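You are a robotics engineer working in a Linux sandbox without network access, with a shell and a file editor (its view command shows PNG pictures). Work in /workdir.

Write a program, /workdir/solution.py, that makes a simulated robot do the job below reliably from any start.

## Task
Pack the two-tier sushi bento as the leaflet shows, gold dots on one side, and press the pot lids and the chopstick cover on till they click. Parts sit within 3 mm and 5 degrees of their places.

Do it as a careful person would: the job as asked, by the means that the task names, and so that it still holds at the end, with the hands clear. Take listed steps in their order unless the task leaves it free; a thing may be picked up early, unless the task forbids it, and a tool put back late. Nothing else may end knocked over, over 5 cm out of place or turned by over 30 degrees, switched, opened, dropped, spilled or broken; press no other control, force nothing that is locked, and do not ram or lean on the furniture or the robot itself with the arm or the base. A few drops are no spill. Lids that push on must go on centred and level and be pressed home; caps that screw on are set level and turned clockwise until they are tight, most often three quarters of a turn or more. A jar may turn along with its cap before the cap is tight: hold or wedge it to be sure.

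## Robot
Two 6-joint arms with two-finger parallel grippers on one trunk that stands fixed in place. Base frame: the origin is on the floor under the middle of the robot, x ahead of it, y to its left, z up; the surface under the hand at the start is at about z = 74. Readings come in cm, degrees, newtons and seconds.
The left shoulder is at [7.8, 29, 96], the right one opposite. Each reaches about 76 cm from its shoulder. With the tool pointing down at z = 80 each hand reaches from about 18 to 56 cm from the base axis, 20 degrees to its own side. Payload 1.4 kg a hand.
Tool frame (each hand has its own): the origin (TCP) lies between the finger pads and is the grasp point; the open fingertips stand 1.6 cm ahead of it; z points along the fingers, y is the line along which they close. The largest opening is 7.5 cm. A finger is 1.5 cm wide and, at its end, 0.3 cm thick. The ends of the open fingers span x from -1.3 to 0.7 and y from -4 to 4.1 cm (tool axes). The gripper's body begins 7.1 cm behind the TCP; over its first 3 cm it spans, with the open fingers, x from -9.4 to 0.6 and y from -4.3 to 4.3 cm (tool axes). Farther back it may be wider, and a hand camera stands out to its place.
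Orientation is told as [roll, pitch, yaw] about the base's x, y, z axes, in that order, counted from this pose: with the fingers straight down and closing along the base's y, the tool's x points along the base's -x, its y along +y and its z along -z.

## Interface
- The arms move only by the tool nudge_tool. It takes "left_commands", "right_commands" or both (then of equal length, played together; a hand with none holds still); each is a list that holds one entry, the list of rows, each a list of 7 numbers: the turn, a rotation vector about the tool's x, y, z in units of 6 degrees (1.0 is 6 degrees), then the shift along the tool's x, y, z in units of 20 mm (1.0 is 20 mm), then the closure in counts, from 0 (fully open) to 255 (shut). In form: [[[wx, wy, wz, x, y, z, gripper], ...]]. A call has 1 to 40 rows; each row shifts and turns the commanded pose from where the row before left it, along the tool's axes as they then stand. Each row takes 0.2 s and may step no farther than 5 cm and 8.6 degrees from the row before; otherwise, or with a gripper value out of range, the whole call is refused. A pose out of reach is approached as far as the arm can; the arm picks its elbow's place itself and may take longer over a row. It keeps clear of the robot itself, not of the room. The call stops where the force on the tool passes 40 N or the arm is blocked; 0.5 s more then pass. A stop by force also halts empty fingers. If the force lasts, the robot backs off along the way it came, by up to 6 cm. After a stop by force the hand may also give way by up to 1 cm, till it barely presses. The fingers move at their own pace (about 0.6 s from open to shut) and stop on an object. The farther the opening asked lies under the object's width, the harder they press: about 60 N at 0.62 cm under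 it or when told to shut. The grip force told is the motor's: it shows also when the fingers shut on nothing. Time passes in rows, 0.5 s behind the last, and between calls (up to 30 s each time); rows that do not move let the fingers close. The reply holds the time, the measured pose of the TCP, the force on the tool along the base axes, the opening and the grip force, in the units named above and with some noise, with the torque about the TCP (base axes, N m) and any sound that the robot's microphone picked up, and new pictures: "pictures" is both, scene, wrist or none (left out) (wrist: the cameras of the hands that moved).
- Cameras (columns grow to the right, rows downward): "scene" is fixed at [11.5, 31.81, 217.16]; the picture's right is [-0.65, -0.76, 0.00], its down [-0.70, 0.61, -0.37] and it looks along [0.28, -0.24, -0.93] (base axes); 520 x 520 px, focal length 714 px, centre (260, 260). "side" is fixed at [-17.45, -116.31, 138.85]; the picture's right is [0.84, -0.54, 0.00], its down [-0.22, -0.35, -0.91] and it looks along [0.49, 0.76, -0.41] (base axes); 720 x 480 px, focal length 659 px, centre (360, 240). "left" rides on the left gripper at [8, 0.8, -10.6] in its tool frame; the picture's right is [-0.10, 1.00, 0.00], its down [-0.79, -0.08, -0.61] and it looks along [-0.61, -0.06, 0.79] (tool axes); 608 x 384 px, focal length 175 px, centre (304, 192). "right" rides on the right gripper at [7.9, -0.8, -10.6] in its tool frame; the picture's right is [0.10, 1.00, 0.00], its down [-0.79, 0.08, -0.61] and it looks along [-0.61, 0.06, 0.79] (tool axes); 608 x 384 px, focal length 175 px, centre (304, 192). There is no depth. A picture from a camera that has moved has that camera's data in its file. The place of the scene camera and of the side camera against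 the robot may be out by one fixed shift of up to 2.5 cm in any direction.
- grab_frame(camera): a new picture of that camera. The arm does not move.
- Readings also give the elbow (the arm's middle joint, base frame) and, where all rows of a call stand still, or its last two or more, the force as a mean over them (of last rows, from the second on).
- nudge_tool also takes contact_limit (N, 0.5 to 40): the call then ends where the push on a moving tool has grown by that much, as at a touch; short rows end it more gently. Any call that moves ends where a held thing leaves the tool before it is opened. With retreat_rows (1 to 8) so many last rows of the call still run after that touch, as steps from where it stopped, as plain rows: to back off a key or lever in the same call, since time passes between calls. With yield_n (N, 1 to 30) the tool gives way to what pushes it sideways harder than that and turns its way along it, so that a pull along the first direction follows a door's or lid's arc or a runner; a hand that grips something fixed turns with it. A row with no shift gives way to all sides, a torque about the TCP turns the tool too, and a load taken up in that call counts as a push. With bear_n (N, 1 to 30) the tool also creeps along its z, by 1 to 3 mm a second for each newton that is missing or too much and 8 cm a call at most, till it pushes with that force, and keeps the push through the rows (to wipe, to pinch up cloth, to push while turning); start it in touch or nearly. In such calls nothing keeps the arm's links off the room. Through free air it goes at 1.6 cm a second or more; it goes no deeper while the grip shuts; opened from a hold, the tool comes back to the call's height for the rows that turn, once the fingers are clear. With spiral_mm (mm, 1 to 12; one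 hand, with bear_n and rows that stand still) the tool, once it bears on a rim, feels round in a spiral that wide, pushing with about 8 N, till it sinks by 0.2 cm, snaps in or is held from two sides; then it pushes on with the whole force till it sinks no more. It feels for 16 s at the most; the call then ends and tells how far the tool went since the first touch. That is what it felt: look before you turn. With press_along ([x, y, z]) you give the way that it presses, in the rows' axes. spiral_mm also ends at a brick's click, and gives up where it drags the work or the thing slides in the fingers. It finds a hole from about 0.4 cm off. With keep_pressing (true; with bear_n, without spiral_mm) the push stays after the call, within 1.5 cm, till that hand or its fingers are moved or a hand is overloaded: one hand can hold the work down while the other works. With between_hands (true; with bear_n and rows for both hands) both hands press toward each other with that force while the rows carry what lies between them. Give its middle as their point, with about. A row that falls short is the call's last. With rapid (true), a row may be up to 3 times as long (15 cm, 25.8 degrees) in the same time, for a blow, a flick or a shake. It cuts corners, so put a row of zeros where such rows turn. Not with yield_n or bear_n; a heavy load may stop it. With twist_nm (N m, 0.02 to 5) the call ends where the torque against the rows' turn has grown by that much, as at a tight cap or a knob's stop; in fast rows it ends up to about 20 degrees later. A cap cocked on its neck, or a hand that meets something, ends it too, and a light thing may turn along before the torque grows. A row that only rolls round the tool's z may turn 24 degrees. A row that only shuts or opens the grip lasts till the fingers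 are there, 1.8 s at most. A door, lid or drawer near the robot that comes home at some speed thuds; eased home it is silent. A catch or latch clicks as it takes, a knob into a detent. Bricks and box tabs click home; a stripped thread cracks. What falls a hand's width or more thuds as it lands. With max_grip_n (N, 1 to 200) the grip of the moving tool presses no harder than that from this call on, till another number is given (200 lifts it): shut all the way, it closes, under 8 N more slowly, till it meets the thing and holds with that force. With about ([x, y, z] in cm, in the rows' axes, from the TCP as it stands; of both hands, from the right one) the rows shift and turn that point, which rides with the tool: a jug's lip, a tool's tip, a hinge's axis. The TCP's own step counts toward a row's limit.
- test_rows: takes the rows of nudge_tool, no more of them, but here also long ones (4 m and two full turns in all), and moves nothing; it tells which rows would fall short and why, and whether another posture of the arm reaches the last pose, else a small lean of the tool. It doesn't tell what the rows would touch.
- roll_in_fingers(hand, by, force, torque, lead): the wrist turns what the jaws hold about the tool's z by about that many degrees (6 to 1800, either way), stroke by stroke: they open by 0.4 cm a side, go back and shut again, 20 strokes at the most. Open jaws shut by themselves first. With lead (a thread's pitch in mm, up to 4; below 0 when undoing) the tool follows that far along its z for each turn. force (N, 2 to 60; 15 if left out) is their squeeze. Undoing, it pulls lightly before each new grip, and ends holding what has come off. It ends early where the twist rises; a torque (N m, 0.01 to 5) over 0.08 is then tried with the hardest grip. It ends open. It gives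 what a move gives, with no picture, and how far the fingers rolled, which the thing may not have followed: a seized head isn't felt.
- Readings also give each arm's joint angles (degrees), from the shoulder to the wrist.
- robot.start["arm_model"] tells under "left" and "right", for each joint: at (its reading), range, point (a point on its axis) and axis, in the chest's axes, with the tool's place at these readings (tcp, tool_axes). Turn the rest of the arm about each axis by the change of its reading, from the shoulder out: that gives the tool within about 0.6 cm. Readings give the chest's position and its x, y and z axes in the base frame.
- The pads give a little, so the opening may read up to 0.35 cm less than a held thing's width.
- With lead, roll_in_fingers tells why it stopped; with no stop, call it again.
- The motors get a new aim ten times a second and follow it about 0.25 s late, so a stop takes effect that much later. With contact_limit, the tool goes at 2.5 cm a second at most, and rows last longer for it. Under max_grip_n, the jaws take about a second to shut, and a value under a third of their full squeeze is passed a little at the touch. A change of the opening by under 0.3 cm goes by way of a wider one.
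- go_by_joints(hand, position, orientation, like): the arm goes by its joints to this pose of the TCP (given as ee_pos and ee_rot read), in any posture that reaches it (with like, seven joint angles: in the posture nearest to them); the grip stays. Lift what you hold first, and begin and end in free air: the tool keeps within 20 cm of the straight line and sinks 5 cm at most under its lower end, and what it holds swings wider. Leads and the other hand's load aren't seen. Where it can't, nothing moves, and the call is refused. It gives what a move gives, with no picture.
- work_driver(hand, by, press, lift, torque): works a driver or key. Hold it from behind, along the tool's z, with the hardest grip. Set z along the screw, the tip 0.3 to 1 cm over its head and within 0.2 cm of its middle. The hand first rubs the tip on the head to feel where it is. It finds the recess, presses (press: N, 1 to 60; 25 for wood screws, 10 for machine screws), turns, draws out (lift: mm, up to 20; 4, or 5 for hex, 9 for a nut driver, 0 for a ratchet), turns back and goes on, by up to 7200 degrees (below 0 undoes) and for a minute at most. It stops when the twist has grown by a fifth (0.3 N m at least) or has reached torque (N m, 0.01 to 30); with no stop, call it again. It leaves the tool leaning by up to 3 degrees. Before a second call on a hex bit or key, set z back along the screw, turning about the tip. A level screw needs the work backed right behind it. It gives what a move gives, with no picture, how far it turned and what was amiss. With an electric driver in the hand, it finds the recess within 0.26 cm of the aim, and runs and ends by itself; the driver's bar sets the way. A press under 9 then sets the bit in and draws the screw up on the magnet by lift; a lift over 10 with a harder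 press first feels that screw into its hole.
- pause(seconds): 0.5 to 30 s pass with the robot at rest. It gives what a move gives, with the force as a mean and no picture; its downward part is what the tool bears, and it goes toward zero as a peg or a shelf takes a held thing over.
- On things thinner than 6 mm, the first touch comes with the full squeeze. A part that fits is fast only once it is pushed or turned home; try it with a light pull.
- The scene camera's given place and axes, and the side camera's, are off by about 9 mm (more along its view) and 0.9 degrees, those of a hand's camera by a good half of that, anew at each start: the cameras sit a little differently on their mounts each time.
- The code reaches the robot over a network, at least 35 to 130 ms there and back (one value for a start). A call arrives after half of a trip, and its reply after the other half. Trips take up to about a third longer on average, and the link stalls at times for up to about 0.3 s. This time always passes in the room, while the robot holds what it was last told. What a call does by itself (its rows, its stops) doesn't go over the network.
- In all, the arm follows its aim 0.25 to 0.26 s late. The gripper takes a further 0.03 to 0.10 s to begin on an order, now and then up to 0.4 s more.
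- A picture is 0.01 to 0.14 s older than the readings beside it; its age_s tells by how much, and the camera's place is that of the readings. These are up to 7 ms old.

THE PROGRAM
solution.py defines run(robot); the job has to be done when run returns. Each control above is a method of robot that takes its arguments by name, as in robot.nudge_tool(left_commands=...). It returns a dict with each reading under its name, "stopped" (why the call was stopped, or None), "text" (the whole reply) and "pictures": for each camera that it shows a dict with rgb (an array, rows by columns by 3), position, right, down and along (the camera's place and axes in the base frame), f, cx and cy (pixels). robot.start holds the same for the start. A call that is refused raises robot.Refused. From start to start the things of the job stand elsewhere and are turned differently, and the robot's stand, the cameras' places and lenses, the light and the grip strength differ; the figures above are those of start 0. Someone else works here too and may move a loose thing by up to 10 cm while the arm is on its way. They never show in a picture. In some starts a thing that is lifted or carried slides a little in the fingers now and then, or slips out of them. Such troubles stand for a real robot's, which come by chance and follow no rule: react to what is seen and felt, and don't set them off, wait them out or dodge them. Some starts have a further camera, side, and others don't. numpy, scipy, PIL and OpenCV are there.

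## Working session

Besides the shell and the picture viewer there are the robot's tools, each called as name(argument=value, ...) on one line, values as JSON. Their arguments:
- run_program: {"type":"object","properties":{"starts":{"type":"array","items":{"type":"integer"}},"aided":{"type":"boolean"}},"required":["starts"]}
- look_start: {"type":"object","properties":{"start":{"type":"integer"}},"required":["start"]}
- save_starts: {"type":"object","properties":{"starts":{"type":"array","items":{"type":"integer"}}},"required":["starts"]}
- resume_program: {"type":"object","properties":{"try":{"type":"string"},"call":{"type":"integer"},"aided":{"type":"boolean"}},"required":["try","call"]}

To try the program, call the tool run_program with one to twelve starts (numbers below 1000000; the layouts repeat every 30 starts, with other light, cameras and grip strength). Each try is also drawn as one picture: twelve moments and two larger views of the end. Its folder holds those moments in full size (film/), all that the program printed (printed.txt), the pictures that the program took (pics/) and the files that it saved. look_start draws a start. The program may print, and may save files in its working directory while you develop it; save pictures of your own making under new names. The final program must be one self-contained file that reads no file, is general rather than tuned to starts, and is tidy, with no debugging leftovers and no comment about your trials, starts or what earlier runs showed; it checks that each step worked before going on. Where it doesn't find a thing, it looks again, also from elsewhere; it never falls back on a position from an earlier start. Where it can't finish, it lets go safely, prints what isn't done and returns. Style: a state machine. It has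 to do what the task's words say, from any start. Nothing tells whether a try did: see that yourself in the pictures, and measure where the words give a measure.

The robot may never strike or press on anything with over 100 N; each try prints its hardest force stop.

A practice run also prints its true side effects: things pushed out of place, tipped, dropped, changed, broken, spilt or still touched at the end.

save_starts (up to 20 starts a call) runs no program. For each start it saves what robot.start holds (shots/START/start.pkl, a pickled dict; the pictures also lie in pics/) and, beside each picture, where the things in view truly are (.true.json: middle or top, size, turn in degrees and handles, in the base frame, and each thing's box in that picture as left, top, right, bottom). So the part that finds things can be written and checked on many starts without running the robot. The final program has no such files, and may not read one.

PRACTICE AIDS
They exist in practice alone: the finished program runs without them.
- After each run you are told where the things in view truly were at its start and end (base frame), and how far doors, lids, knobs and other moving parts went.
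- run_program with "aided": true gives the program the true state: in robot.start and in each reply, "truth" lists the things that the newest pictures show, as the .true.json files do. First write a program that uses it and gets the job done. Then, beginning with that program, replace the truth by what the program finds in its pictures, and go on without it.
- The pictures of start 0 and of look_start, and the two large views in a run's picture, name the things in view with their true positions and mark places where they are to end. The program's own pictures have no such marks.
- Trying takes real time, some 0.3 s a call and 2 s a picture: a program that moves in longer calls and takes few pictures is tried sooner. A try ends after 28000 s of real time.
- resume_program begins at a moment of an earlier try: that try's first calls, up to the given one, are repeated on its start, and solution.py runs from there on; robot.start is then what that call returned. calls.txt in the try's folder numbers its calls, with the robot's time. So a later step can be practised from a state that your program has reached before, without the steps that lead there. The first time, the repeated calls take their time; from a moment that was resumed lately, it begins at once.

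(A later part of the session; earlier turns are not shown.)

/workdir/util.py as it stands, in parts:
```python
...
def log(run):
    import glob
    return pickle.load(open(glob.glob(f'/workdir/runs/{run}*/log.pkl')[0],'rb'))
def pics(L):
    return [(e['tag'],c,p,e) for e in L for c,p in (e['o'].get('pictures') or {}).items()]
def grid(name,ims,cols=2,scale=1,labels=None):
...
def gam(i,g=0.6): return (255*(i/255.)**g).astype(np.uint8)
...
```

View /workdir/v/a.png

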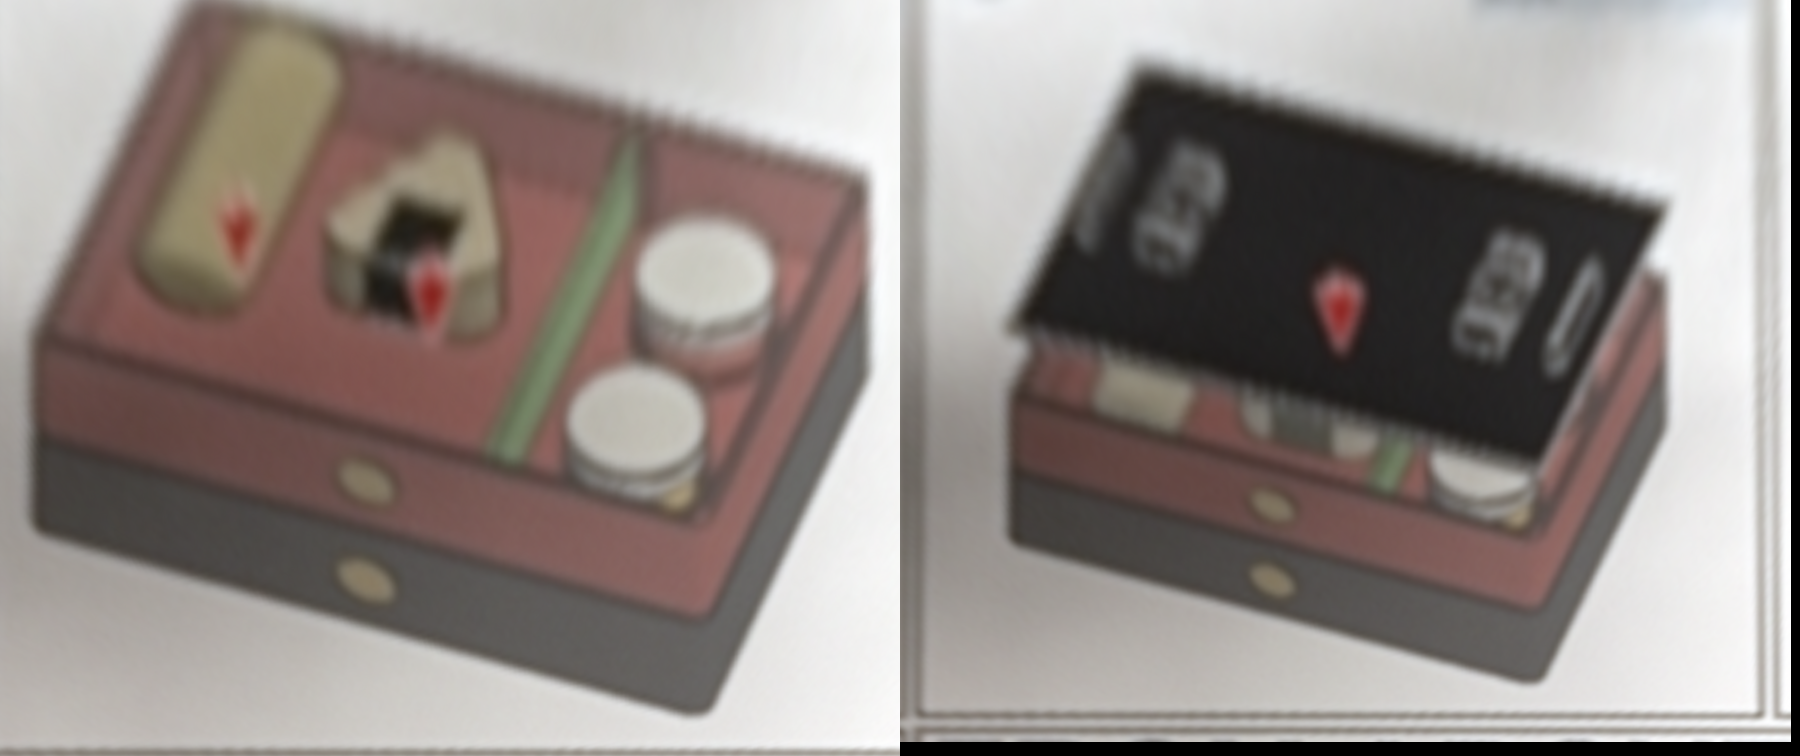

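```bash
cd /workdir && ls && cat util.py && cat src/exlib.py && ls runs v | head -100
```

```text
fit0.py
fit1.py
fit2.py
hyst.py
kin0.py
leaf.py
leaf2.py
leaf3.py
leaf4.py
leaf5.py
leaf6.py
pics
runs
shots
solution.py
src
start0
util.py
v
import pickle, json, numpy as np, cv2
from PIL import Image
def load(n):
    return pickle.load(open(f'/workdir/shots/{n}/start.pkl','rb'))
def truth(n):
    out={}
    import os
    for c in ['scene','right','left','side']:
        p=f'/workdir/shots/{n}/pics/000_{c}.true.json'
        if os.path.exists(p):
            return json.load(open(p))['things']
def save(name,img):
    Image.fromarray(np.clip(img,0,255).astype(np.uint8)).save('/workdir/v/'+name+'.png')
def log(run):
    import glob
    return pickle.load(open(glob.glob(f'/workdir/runs/{run}*/log.pkl')[0],'rb'))
def pics(L):
    return [(e['tag'],c,p,e) for e in L for c,p in (e['o'].get('pictures') or {}).items()]
def grid(name,ims,cols=2,scale=1,labels=None):
    ims=[cv2.resize(i,None,fx=scale,fy=scale,interpolation=cv2.INTER_CUBIC) if scale!=1 else i.copy() for i in ims]
    H=max(i.shape[0] for i in ims);W=max(i.shape[1] for i in ims)
    out=np.zeros((H*((len(ims)+cols-1)//cols),W*cols,3),np.uint8)
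    for k,i in enumerate(ims):
        i=np.ascontiguousarray(np.clip(i,0,255).astype(np.uint8))
        if i.ndim==2: i=cv2.cvtColor(i,cv2.COLOR_GRAY2RGB)
        if labels: cv2.putText(i,str(labels[k]),(3,14),0,0.45,(255,255,0),1)
        out[k//cols*H:k//cols*H+i.shape[0],k%cols*W:k%cols*W+i.shape[1]]=i
    save(name,out)
def gam(i,g=0.6): return (255*(i/255.)**g).astype(np.uint8)
def camM(p): return np.array(p['position'],float),np.array([p['right'],p['down'],p['along']],float).T
def ray(p,uv):
    C,M=camM(p); uv=np.atleast_2d(uv)
    return C,np.c_[(uv[:,0]+.5-p['cx'])/p['f'],(uv[:,1]+.5-p['cy'])/p['f'],np.ones(len(uv))]@M.T
def onplane(p,uv,z):
    C,d=ray(p,uv); return C+d*((z-C[2])/d[:,2:3])
def proj(p,X):
    C,M=camM(p); Y=(np.atleast_2d(X)-C)@M
    return Y[:,:2]/Y[:,2:]*p['f']+[p['cx']-.5,p['cy']-.5]
import numpy as np, pickle, math
from scipy.spatial.transform import Rotation as Rot
np.set_printoptions(suppress=True,linewidth=250)
DOWN=np.diag([-1.,1.,-1.])
def rot(axis,deg):
    return Rot.from_euler(axis,deg,degrees=True).as_matrix()
def pose_R(rpy):
    return Rot.from_euler('xyz',rpy,degrees=True).as_matrix()@DOWN
def tool(yaw=0,tilt=0,spin=0):
    return rot('z',yaw)@rot('y',-tilt)@rot('z',spin)@DOWN
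BASE={'left':np.array([6.,30.]),'right':np.array([6.,-30.])}
WR=np.array([4.4,0,16.64])
def cyl(side,p,R):
    W=np.asarray(p)-R@WR
    d=W[:2]-BASE[side]; az=math.degrees(math.atan2(d[1],d[0])); r=np.hypot(*d)
    L=rot('z',-az)@R
    z=L[:,2]; lat=math.degrees(math.asin(np.clip(z[1],-1,1))); ph=math.degrees(math.atan2(z[0],-z[2]))
    M=(rot('y',-ph)@rot('x',lat)).T@L@DOWN
    return np.array([az,r,W[2],ph,lat,math.degrees(math.atan2(M[1,0],M[0,0]))])
def uncyl(side,c):
    az,r,z,ph,lat,spin=c
    R=rot('z',az)@rot('y',-ph)@rot('x',lat)@rot('z',spin)@DOWN
    W=np.array([BASE[side][0]+r*math.cos(math.radians(az)),BASE[side][1]+r*math.sin(math.radians(az)),z])
    return W+R@WR,R
def ik(side,p,R):
    az,r,z,ph,lat,spin=cyl(side,p,R)
    r4=r-7.39*math.sin(math.radians(ph))-2; h4=z+7.39*math.cos(math.radians(ph))-96
    D=math.hypot(r4,h4); a,b=26.4,25.224
    e=math.acos(np.clip((D*D-a*a-b*b)/(2*a*b),-1,1))
    q3=math.degrees(e)+13.76
    q2=math.degrees(math.atan2(r4,h4)-math.atan2(b*math.sin(e),a+b*math.cos(e)))
    s=-1 if side=='left' else 1
    return np.array([s*az,q2,q3,180-ph-q2-q3,90-s*lat,-s*spin]),D
def ok(side,p,R):
    q,D=ik(side,p,R)
    return D<51.4 and abs(q[3])<86.5 and abs(q[5])<116 and q[2]<170 and q[1]<116
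def azim(h,p): return math.degrees(math.atan2(p[1]-BASE[h][1],p[0]-BASE[h][0]))
def reach(h,p,yaw=None,tilt=0):
    az=azim(h,p)
    for t in range(tilt,90,2):
        R=tool(az,t,0 if yaw is None else yaw-az)
        if ok(h,p,R): return R
    print('NO REACH',p,yaw); return None
class Ex:
    def __init__(s,robot):
        s.r=robot; s.log=[]; s.last=robot.start
        s.cmd={h:(np.array(robot.start[h+'_ee_pos'],float),pose_R(robot.start[h+'_ee_rot'])) for h in BASE}
        s.g={h:0 for h in BASE}
        s.rec('start',robot.start)
    def rec(s,tag,o,**k):
        s.last=o
        s.log.append(dict(tag=tag,o=o,cmd={h:(c[0].copy(),c[1].copy()) for h,c in s.cmd.items()},**k))
    def meas(s,h):
        return np.array(s.last[h+'_ee_pos'],float),pose_R(s.last[h+'_ee_rot'])
    def path(s,h,p1,R1,step,astep,arc):
        p,R=s.cmd[h]; p1=np.array(p1,float)
        if arc:
            c0,c1=cyl(h,p,R),cyl(h,p1,R1)
            P=[uncyl(h,c0+(c1-c0)*t) for t in np.linspace(0,1,21)]
            n=max(1,math.ceil(20*max(max(np.linalg.norm(a[0]-b[0])/step,np.degrees(Rot.from_matrix(a[1].T@b[1]).magnitude())/astep) for a,b in zip(P,P[1:]))))
            return [uncyl(h,c0+(c1-c0)*(i+1)/n) for i in range(n)]
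        w=Rot.from_matrix(R.T@R1).as_rotvec(); n=max(1,math.ceil(max(np.linalg.norm(p1-p)/step,np.degrees(np.linalg.norm(w))/astep)))
        return [(p+(p1-p)*(i+1)/n,R@Rot.from_rotvec(w*(i+1)/n).as_matrix()) for i in range(n)]
    def go(s,h,p,R=None,pics=None,tag='',step=3,astep=7,g=None,hold=0,arc=True,**kw):
        if R is None: R=s.cmd[h][1]
        way=s.path(h,p,R,step,astep,arc)
        if not all(ok(h,*w) for w in way):
            print('SKIP',tag,p,ik(h,p,R)); return None
        if g is not None: s.g[h]=g
        rows=[]; p,R=s.cmd[h]
        for p1,R1 in way:
            rows.append([*map(float,np.degrees(Rot.from_matrix(R.T@R1).as_rotvec())/6),*map(float,R.T@(p1-p)/2),s.g[h]]); p,R=p1,R1
        s.cmd[h]=(p,R)
        rows+=[[0]*6+[s.g[h]]]*hold
        while rows:
            part,rows=rows[:40],rows[40:]
            a={h+'_commands':[part]}
            if pics and not rows: a['pictures']=pics
            o=s.r.nudge_tool(**a,**kw)
            s.rec(tag,o,hand=h)
            if o['stopped']: break
        s.show(h,tag)
        if o['stopped']: s.cmd[h]=s.meas(h)
        return o
    def by(s,h,d,**kw): return s.go(h,s.cmd[h][0]+d,arc=False,**kw)
    def show(s,h,tag):
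        o=s.last; mp,mR=s.meas(h); p,R=s.cmd[h]
        print('%3d %6.1f %s %-8s'%(len(s.log)-1,o['clock'],h[0],tag),np.round(mp,2),'err',np.round(mp-p,2),np.round(np.degrees(Rot.from_matrix(mR@R.T).as_rotvec()),1),'F',o[h+'_force'],'w',o[h+'_width'],o[h+'_gripper_force'],o['stopped'] or '',*[(k,v) for k,v in o.items() if 'sound' in k or 'hear' in k or 'micro' in k])
    def save(s):
        pickle.dump(s.log,open('log.pkl','wb'))
def run(robot):
    e=Ex(robot)
    T=robot.start.get('truth',[]); T=T['things'] if isinstance(T,dict) else T
    at=lambda n,k=0:np.array([t for t in T if t['name']==n][k]['centre'])
    try: body(e,robot,at,T)
    finally: e.save()
runs:
002_start1
004_start3
005_start19
006_start19

v:
a.png
b.png
cells.pkl
cellsreg.pkl
fit2.pkl
leaf1.png
leafavg.png
leafs.pkl
leafstep3.png
leafw.pkl
scenes0.png
scenes12.png
scenes16.png
scenes4.png
scenes8.png
w.png
```

```bash
cd /workdir && cat fit0.py fit1.py fit2.py; cat src/ex2.py; cat src/ex3.py
```

```text
from util import *
import sys; sys.path.insert(0,'src')
from exlib import *
from scipy.optimize import least_squares
def T4(R,p):
    T=np.eye(4);T[:3,:3]=R;T[:3,3]=p;return T
def se3(x): return T4(Rot.from_rotvec(x[3:]).as_matrix(),x[:3])
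def app(T,X): return X@T[:3,:3].T+T[:3,3]
def box_edges(lo,hi,gap=0.7,step=0.4):
    P=[];D=[];N1=[];N2=[]
    lo=np.array(lo,float);hi=np.array(hi,float);E=np.eye(3)
    for a in range(3):
        b,c=(a+1)%3,(a+2)%3
        L=hi[a]-lo[a]-2*min(gap,(hi[a]-lo[a])/4); n=max(2,int(L/step))
        for sb in (-1,1):
            for sc in (-1,1):
                for t in np.linspace(-L/2,L/2,n):
                    p=(lo+hi)/2+E[a]*t+sb*E[b]*(hi-lo)[b]/2+sc*E[c]*(hi-lo)[c]/2
                    P.append(p);D.append(E[a]);N1.append(sb*E[b]);N2.append(sc*E[c])
    return map(np.array,(P,D,N1,N2))
gm=np.ones((384,608),np.uint8)
cv2.fillPoly(gm,[np.array([[258,156],[262,258],[345,262],[345,164],[362,164],[445,262],[440,384],[170,384],[160,262],[248,156]])],0)
def pr(X): return X[:,:2]/X[:,2:]*175.1+[303.5,191.5]
def search(img,uv,n,k,mask):
    s=np.arange(-k-1.5,k+1.51,0.25)
    G=uv[:,None]+n[:,None]*s[None,:,None]
    G=G.astype(np.float32)
    prof=cv2.remap(img,G[...,0],G[...,1],cv2.INTER_LINEAR)
    m=cv2.remap(mask,G[...,0],G[...,1],cv2.INTER_NEAREST).min(1)>0
    g=np.linalg.norm(prof[:,8:]-prof[:,:-8],axis=2); sc=s[4:-4]
    j=(g*np.exp(-0.5*(sc/(k*1.0))**2)).argmax(1)
    w=np.clip(g-0.6*g[np.arange(len(g)),j][:,None],0,None)*(np.abs(np.arange(len(sc))[None]-j[:,None])<=6)
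    off=(w*sc).sum(1)/(w.sum(1)+1e-9)
    return off,g[np.arange(len(g)),j],m
def fitcam(p,objs,T0,ks=(14,9,6,4,3,2,2),draw=False):
    img=cv2.GaussianBlur(p['rgb'].astype(np.float32),(0,0),0.6)
    T=T0.copy()
    for k in ks:
        XS=[];UV=[];NN=[];TOP=[]
        for To,(P,D,N1,N2) in objs:
            c=app(np.linalg.inv(To),T[None,:3,3])[0]
            a=((c-P)*N1).sum(1)>0;b=((c-P)*N2).sum(1)>0
            X=app(To,P[a!=b]);Dw=D[a!=b]@To[:3,:3].T
            Ti=np.linalg.inv(T);Y=app(Ti,X);keep=Y[:,2]>3
            X=X[keep];Dw=Dw[keep];uv=pr(Y[keep]);t=pr(app(Ti,X+Dw*0.01))-uv;t/=np.linalg.norm(t,axis=1)[:,None]
            n=np.c_[-t[:,1],t[:,0]]
            if not len(uv): continue
            off,g,m=search(img,uv,n,k,gm); m&=(g>12)&(X[:,2]>74.5)
            XS.append(X[m]);UV.append((uv+n*off[:,None])[m]);NN.append(n[m])
        X,UV,NN=map(np.vstack,(XS,UV,NN))
        def f(x):
            Tn=T@se3(x); d=np.linalg.inv(T0)@Tn
            return np.r_[((pr(app(np.linalg.inv(Tn),X))-UV)*NN).sum(1),d[:3,3]*(0.5 if k>4 else .1),Rot.from_matrix(d[:3,:3]).as_rotvec()*(10 if k>4 else 2)]
        r=least_squares(f,np.zeros(6),loss='cauchy',f_scale=k/6); T=T@se3(r.x)
    res=r.fun[:-6]
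    im=None
    if draw:
        im=cv2.resize(gam(p['rgb']),None,fx=2,fy=2,interpolation=cv2.INTER_CUBIC)
        for u,e in zip(pr(app(np.linalg.inv(T),X)),res): cv2.circle(im,(int(u[0]*2+1),int(u[1]*2+1)),1,(0,255,0) if abs(e)<.5 else (255,0,0),-1)
    cov=np.linalg.inv(r.jac.T@r.jac)
    return T,len(res),np.median(np.abs(res)),np.sqrt(np.diag(cov)),im
if __name__=='__main__':
    L=log('005')
    objs=[(T4(rot('z',-90),[37.25,-24,74]),tuple(box_edges([-10,-6.75,0],[10,6.75,4.2]))),(T4(rot('z',-107),[48.55,-50.8,74]),tuple(box_edges([-10,-6.75,0],[10,6.75,4.8])))]
    ims=[]
    for tag,c,p,e in pics(L):
        if c!='right' or tag not in('b','black','step','red','cover'): continue
        C,M=camM(p); M=Rot.from_matrix(M).as_matrix(); T0=T4(M,C)
        Tt=T4(pose_R(e['o']['right_ee_rot']),e['o']['right_ee_pos'])
        T,n,md,sd,im=fitcam(p,objs,T0,draw=True); ims.append(im[:520,200:1000])
        Tn=T@np.linalg.inv(T0)@Tt
        print('%-6s'%tag,n,'%.2f'%md,'dcam',np.round(T[:3,3]-C,2),'dtcp',np.round(Tn[:3,3]-Tt[:3,3],2),'rot',np.round(np.degrees(Rot.from_matrix(T[:3,:3]@M.T).as_rotvec()),1),'sd',np.round(sd[:3].max(),2),e['o']['right_joint angles'])
    grid('a',ims[:12],3,0.75)
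from fit0 import *
def fkT(side,q):
    s=-1 if side=='left' else 1
    q1,q2,q3,q4,q5,q6=q
    Ry=lambda d:T4(rot('y',d),[0,0,0]); tr=lambda *v:T4(np.eye(3),v)
    T=tr(*BASE[side],96)@T4(rot('z',s*q1),[0,0,0])@tr(2,0,0)@Ry(q2)@tr(0,0,26.4)@Ry(q3-90)@tr(24.5,0,6)@Ry(q4-90)@tr(0,0,-7.39)@T4(rot('x',-s*(q5-90))@rot('z',-s*q6)@DOWN,[0,0,0])@tr(*WR)
    return T
def chroma_search(ch,uv,n,k,mask):
    s=np.arange(-k-1.5,k+1.51,0.25)
    G=(uv[:,None]+n[:,None]*s[None,:,None]).astype(np.float32)
    prof=cv2.remap(ch,G[...,0],G[...,1],cv2.INTER_LINEAR)
    m=cv2.remap(mask,G[...,0],G[...,1],cv2.INTER_NEAREST).min(1)>0
    g=prof[:,8:]-prof[:,:-8]; sc=s[4:-4]
    j=(g*np.exp(-0.5*(sc/(k*1.5))**2)).argmax(1)
    w=np.clip(g-0.6*g[np.arange(len(g)),j][:,None],0,None)*(np.abs(np.arange(len(sc))[None]-j[:,None])<=6)
    return (w*sc).sum(1)/(w.sum(1)+1e-9),g[np.arange(len(g)),j],m
def rim(a,b,z):
    P=[];O=[]
    for t in np.arange(-a+.8,a-.7,.4):
        for s in (-1,1): P.append([t,s*b,z]);O.append([0,s,0])
    for t in np.arange(-b+.8,b-.7,.4):
        for s in (-1,1): P.append([s*a,t,z]);O.append([s,0,0])
    return np.array(P,float),np.array(O,float)
def measure(p,T,objs,k,wb):
    f=cv2.GaussianBlur(p['rgb'].astype(np.float32)*wb,(0,0),0.5); out=[]
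    for i,(To,(P,O),w) in enumerate(objs):
        ch=f@np.float32(w)
        Tc=np.linalg.inv(T)@To; Y=app(Tc,P); keep=Y[:,2]>3
        c=np.linalg.inv(Tc)[:3,3]; keep&=((c-P)*O).sum(1)<-0.5
        if keep.sum()<3: continue
        P,O=P[keep],O[keep]; uv=pr(app(Tc,P)); t=pr(app(Tc,P+.01*np.cross(O,[0,0,1])))-uv;t/=np.linalg.norm(t,axis=1)[:,None]
        n=np.c_[-t[:,1],t[:,0]]; n*=np.sign(((pr(app(Tc,P+.01*O))-uv)*n).sum(1))[:,None]
        off,g,m=chroma_search(ch,uv,n,k,gm); m&=g>8
        out.append((i,P[m],(uv+n*off[:,None])[m],n[m]))
    return out
CAM={'right':([7.9,-0.8,-10.6]),'left':([8,.8,-10.6])}
if __name__=='__main__':
    L=log('005'); V=[]
    for tag,c,p,e in pics(L):
        if c!='right' or tag not in('b','black','step','red','cover','lid','chop','pot','grip'): continue
        C,M=camM(p); M=Rot.from_matrix(M).as_matrix(); Tt=T4(pose_R(e['o']['right_ee_rot']),e['o']['right_ee_pos'])
        q=ik('right',Tt[:3,3],Tt[:3,:3])[0]
        V.append((tag,p,q,np.linalg.inv(Tt)@T4(M,C)))
    print(np.round(np.mean([v[3] for v in V],0),4),np.std([v[3] for v in V],0).max(), np.abs(fkT('right',q)-Tt).max())
    Tcam=V[0][3]
    im=V[0][1]['rgb']; wb=np.float32([1,1.08,1.2])
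    def unpack(x):
        objs=[(T4(rot('z',-90+x[18]),[37.25+x[16],-24+x[17],74]),rim(10,6.75,4.2),[1,0,-1]),(T4(rot('z',-107+x[21]),[48.55+x[19],-50.8+x[20],74]),rim(10,6.75,4.8),[-1,1.6,-.6])]
        return objs
    def cam(x,q):
        T=fkT('right',q); 
        r4=26.4*np.sin(np.radians(q[1]))+25.2*np.sin(np.radians(q[1]+q[2]-13.76)); r3=25.2*np.sin(np.radians(q[1]+q[2]-13.76)); t=np.sin(np.radians(q[1]+q[2]+q[3]))
        dq=x[:6]+np.array([0,x[12]*r4/40,x[13]*r3/25,x[14]*t,0,0])
        return fkT('right',q+dq)@Tcam@se3(x[6:12]*[1,1,1,.01745,.01745,.01745])
    x=np.zeros(22); x[5]=-4; x[3]=2
    sig=np.r_[[3]*6,[.5]*3,[.5]*3,[2]*4,.05,.05,.4,.05,.05,.4]
    for k in (16,12,8,6,4,3,2.5):
        objs=unpack(x); Ms=[measure(p,cam(x,q),objs,k,wb) for tag,p,q,_ in V]
        def res(x):
            To=[o[0] for o in unpack(x)]; R=[]
            for (tag,p,q,_),ms in zip(V,Ms):
                Ti=np.linalg.inv(cam(x,q)); R.append(np.concatenate([np.zeros(0)]+[((pr(app(Ti@To[i],P))-uv)*n).sum(1) for i,P,uv,n in ms]))
            return R
        r=least_squares(lambda x:np.r_[np.concatenate(res(x))*.3,x/sig],x,loss='soft_l1',f_scale=.3*k/4); x=r.x
        print(k,np.round(x,2),np.median(np.abs(np.concatenate(res(x)))))
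    for (tag,p,q,_),R in zip(V,res(x)): print(tag,len(R),np.round(np.median(np.abs(R)),2) if len(R) else '',end=' | ')
from fit1 import *
L=log('006'); V=[]
for tag,c,p,e in pics(L):
    if c!='right' or tag not in('cal','hyst'): continue
    C,M=camM(p); M=Rot.from_matrix(M).as_matrix(); Tt=T4(pose_R(e['o']['right_ee_rot']),e['o']['right_ee_pos'])
    V.append((tag,p,ik('right',Tt[:3,3],Tt[:3,:3])[0],np.linalg.inv(Tt)@T4(M,C)))
Tcam=V[0][3]; wb=np.float32([1,1.08,1.2])
names='j1 j2 j3 j4 j5 j6 cx cy cz crx cry crz g2 g3 g4 g5 bx by bz brx bry bdx bdy bdr rdx rdy rdr'.split()
def unpack(x):
    return [(T4(rot('z',-90+x[23]),[37.25+x[21],-24+x[22],74]),rim(10,6.75,4.2),[1,0,-1]),(T4(rot('z',-107+x[26]),[48.55+x[24],-50.8+x[25],74]),rim(10,6.75,4.8),[-1,1.6,-.6])]
def cam(x,q):
    s=lambda a:np.sin(np.radians(a))
    r3=25.2*s(q[1]+q[2]-13.76); r4=26.4*s(q[1])+r3; t=s(q[1]+q[2]+q[3])
    dq=x[:6]+np.array([0,x[12]*(r4-35)/20,x[13]*(r3-22)/10,x[14]*t,x[15]*s(q[4]-90),0])
    c=np.array([35,-30,80.])
    return T4(np.eye(3),c+x[16:19])@T4(rot('x',x[19])@rot('y',x[20]),[0,0,0])@T4(np.eye(3),-c)@fkT('right',q+dq)@Tcam@se3(x[6:12]*[1,1,1,.01745,.01745,.01745])
x=np.zeros(27); x[5]=-4.5; x[3]=2;x[16]=1
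sig=np.r_[[3]*6,[.5]*3,[.5]*3,[2]*4,[2]*3,[2]*2,.03,.03,.3,.03,.03,.3]
for k in (16,12,8,6,4,3,3):
    objs=unpack(x); Ms=[measure(p,cam(x,q),objs,k,wb) for tag,p,q,_ in V]
    def res(x):
        To=[T4(rot('z',-90+x[23]),[37.25+x[21],-24+x[22],74]),T4(rot('z',-107+x[26]),[48.55+x[24],-50.8+x[25],74])]; R=[]
        for (tag,p,q,_),ms in zip(V,Ms):
            Ti=np.linalg.inv(cam(x,q)); R.append(np.concatenate([np.zeros(0)]+[((pr(app(Ti@To[i],P))-uv)*n).sum(1) for i,P,uv,n in ms]))
        return R
    def f(x):
        r=np.concatenate(res(x)); s=k/4
        return np.r_[np.sign(r)*np.sqrt(np.log1p((r/s)**2))*.3,x/sig]
    r=least_squares(f,x,max_nfev=6); x=r.x
    print(k,np.median(np.abs(np.concatenate(res(x)))))
print(' '.join('%s=%.2f'%a for a in zip(names,x)))
pickle.dump((x,V,Ms),open('v/fit2.pkl','wb'))
for (tag,p,q,_),R,ms in zip(V,res(x),Ms):
    T=cam(x,q); To=[o[0] for o in unpack(x)]
    def g(y):
        Ti=np.linalg.inv(T4(np.eye(3),y[:3])@T@se3(np.r_[0,0,0,y[3:]]))
        return np.r_[np.concatenate([((pr(app(Ti@To[i],P))-uv)*n).sum(1) for i,P,uv,n in ms]),y[:3]*2,y[3:]*57*2]
    r=least_squares(g,np.zeros(6),loss='cauchy',f_scale=.5)
    Tt=fkT('right',q); Tn=T@np.linalg.inv(Tcam)
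    print(tag,len(R),'%.2f %.2f'%(np.median(np.abs(R)),np.median(np.abs(r.fun))),np.round(r.x[:3],2),np.round(np.degrees(r.x[3:]),2),'|',np.round(Tn[:3,3]-Tt[:3,3],1),np.round(np.degrees(Rot.from_matrix(Tn[:3,:3]@Tt[:3,:3].T).as_rotvec()),1),np.round(q))
def body(e,robot,at,T):
    h='right'
    e.go('left',[18,42,100],tool(30),tag='park')
    e.go(h,[18,-45,100],tool(-30),tag='park',pics='scene')
    B=at('black bento tier')
    def look(p,yaw,tilt,tag,spin=0):
        return e.go(h,p,tool(yaw,tilt,spin),'wrist',tag)
    look(B+[0,0,16],0,0,'b')
    for d,yaw,tilt in [((6,0,12),0,0),((4,0,4.5),0,0),((8,3,4.5),0,0),((0,3.2,4.5),90,0),((3,6,4.5),90,0),((0,-3.2,4.5),-90,0),((3,-6,4.5),-90,0),((12,3.2,7),10,25),((8,0,7),10,25),((-2,0,6),10,25),((-4,0,6),10,0)]:
        look(B+d,yaw,tilt,'black')
    for i in range(3): e.by(h,[0,0,0],tag='still')
    for d in ([0,.1,0],[.1,0,0],[0,0,.1],[0,-.1,0],[-.1,0,0],[0,0,-.1]):
        for i in range(6): e.by(h,d,tag='step',pics='wrist' if i==5 else None)
    L=at('bento lid')
    look(B+[-4,0,10],0,0,'up')
    for d,yaw,tilt in [((6,0,12),0,0),((2,0,4),0,0),((3,-6,3),0,0),((3,6,3),0,0),((0,-8,3),-90,0),((0,0,3),-90,0),((0,8,3),70,0),((5,-6,4),-20,25),((1,-8,4),-70,25)]:
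        look(L+d,yaw,tilt,'lid')
    look(L+[0,0,12],-30,0,'up')
    Rr=at('red bento tier')
    for d,yaw,tilt in [((2,0,12),-20,15),((3,0,5),-20,10),((8,-4,8),-20,25),((-2,-5,5),-20,0),((0,-6,5),-100,0),((-10,0,4),-15,20)]:
        look(Rr+d,yaw,tilt,'red')
    look(L+[0,0,12],-30,0,'up')
    for p,yaw in [((28,-24,83),0),((26,-24,79),0),((24,-27,79),-80),((24,-20,79),90)]:
        look(p,yaw,0,'chop')
    look((40,-24,88),0,0,'up')
    for p,yaw,tilt in [((52,-22,84),5,5),((52,-22,81),5,20),((50,-22,81),90,0),((50,-26,81),-90,0)]:
        look(p,yaw,tilt,'cover')
    look((45,-26,95),0,20,'up')
    look((55,-27,102),2,80,'leaf')
    for y in (-27,-20,-34):
        for x,z in ((73,100),(71,97),(69,94.5),(67,91.5)):
            look((x,y,z),2,88,'leaf')
        look((66,y,97),2,88,'leaf')
    look((50,-27,102),2,60,'up')
    look((36,-55,90),-30,0,'up')
    for nm in ('peanut sauce pot','chilli sauce pot'):
        p=at(nm); a=azim(h,p)
        e.go(h,p+[0,0,8],reach(h,p+[0,0,8]),'wrist','pot')
        e.go(h,p+[2,-2,3.5],reach(h,p+[2,-2,3.5],tilt=10),'wrist','pot')
        e.go(h,p+[0,0,8],reach(h,p+[0,0,8]),None,'up')
    look((28,-66,79),-50,20,'plid')
    look((30,-55,90),-30,0,'up')
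    for g in (255,200,128,60,0):
        e.go(h,(30,-55,90),tool(-30),'wrist','grip',g=g,hold=4)
    print(e.last['text'])
def body(e,robot,at,T):
    h='right'
    e.go('left',[18,42,100],tool(30),tag='park')
    e.go(h,[25,-45,95],tool(-30),tag='park')
    B=at('black bento tier'); Rr=at('red bento tier')
    def look(p,yaw,tilt,tag,spin=0):
        return e.go(h,p,tool(yaw,tilt,spin),'wrist',tag,hold=2)
    P=B+[2,-3,8]
    for d in np.vstack([np.eye(3)*3,-np.eye(3)*3]):
        e.go(h,P+d,tool(0)); look(P,0,0,'hyst')
    for y in (15,-15):
        e.go(h,P,tool(y)); look(P,0,0,'hyst')
    for y in (10,-10):
        e.go(h,P,tool(0,y)); look(P,0,0,'hyst')
    for y in (10,-10):
        e.go(h,P,rot('x',y)@tool(0)); look(P,0,0,'hyst')
    rng=np.random.default_rng(0)
    for C in (B,Rr,(B+Rr)/2):
        n=0
        while n<16:
            yaw=azim(h,C)+rng.uniform(-100,100); tilt=rng.choice([0,0,15,30]); lat=rng.choice([0,0,-12,12])
            R=rot('z',azim(h,C))@rot('y',-tilt)@rot('x',lat)@rot('z',yaw-azim(h,C))@DOWN
            p=C+[0,0,rng.uniform(8,16)]-np.r_[R[:2,0],0]*rng.uniform(-4,3)
            if ok(h,p,R) and e.go(h,p,R,'wrist','cal',hold=2): n+=1
    look((45,-26,95),0,20,'up')
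    look((55,-27,102),2,80,'up')
    TL,TR,BR,BL=np.array([[77,-5.4,100.5],[78.8,-48.1,100.5],[63.7,-48.7,74.2],[61.9,-6,74.2]])
    nrm=np.cross(BL-TL,TR-TL); nrm/=np.linalg.norm(nrm); nrm*=-np.sign(nrm[0]); up=(TL-BL)/np.linalg.norm(TL-BL)
    for c in (3,4,10,9,8,7,6):
        u=(22+230*((c-1)%5)+115)/1200; v=(88+243*((c-1)//5)+235)/840
        X=TL+u*(TR-TL)+v*(BL-TL)
        for k in range(3):
            R=tool(2,98)
            cam=X+nrm*(6.3+.3*k)+up*(-5.5+.6*k)+[0,.13*k,0]
            p=cam-R@np.array([7.95,-.78,-10.7])
            e.go(h,p+nrm*3,R); e.go(h,p,R,'wrist','leaf%d'%c,hold=2,step=1.5)
        e.go(h,p+nrm*3,R)
    look((50,-27,102),2,60,'up')
    look((36,-55,90),-30,0,'up')
    for p,yaw,tilt in (((36,-62,78),-45,0),((36,-62,78),45,0),((55,-66,78),-35,35),((28,-37,78),0,0)):
        e.go(h,np.add(p,(0,0,8)),tool(yaw,tilt),g=255)
        e.go(h,p,tool(yaw,tilt),hold=3,tag='above')
        o=e.by(h,[0,0,-4],step=.3,contact_limit=4,tag='touch',pics='wrist')
        print(o['text'][:400])
        e.by(h,[0,0,0],hold=3,tag='rest')
        e.by(h,[0,0,2],hold=2,tag='lift')
        e.by(h,[0,0,8],tag='lift')
```

```bash
cd /workdir && cat > t1.py <<'E'
from util import *
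L=log('005'); P=pics(L)
for t in ('cover','pot','plid','grip','lid','chop','red'):
    ims=[gam(p['rgb'],0.8) for tag,c,p,e in P if tag==t and c=='right']
    grid('g_'+t,ims,2 if len(ims)<=6 else 3,1.25 if len(ims)<=6 else 1)
E
python t1.py
```

```text
(no output)
```

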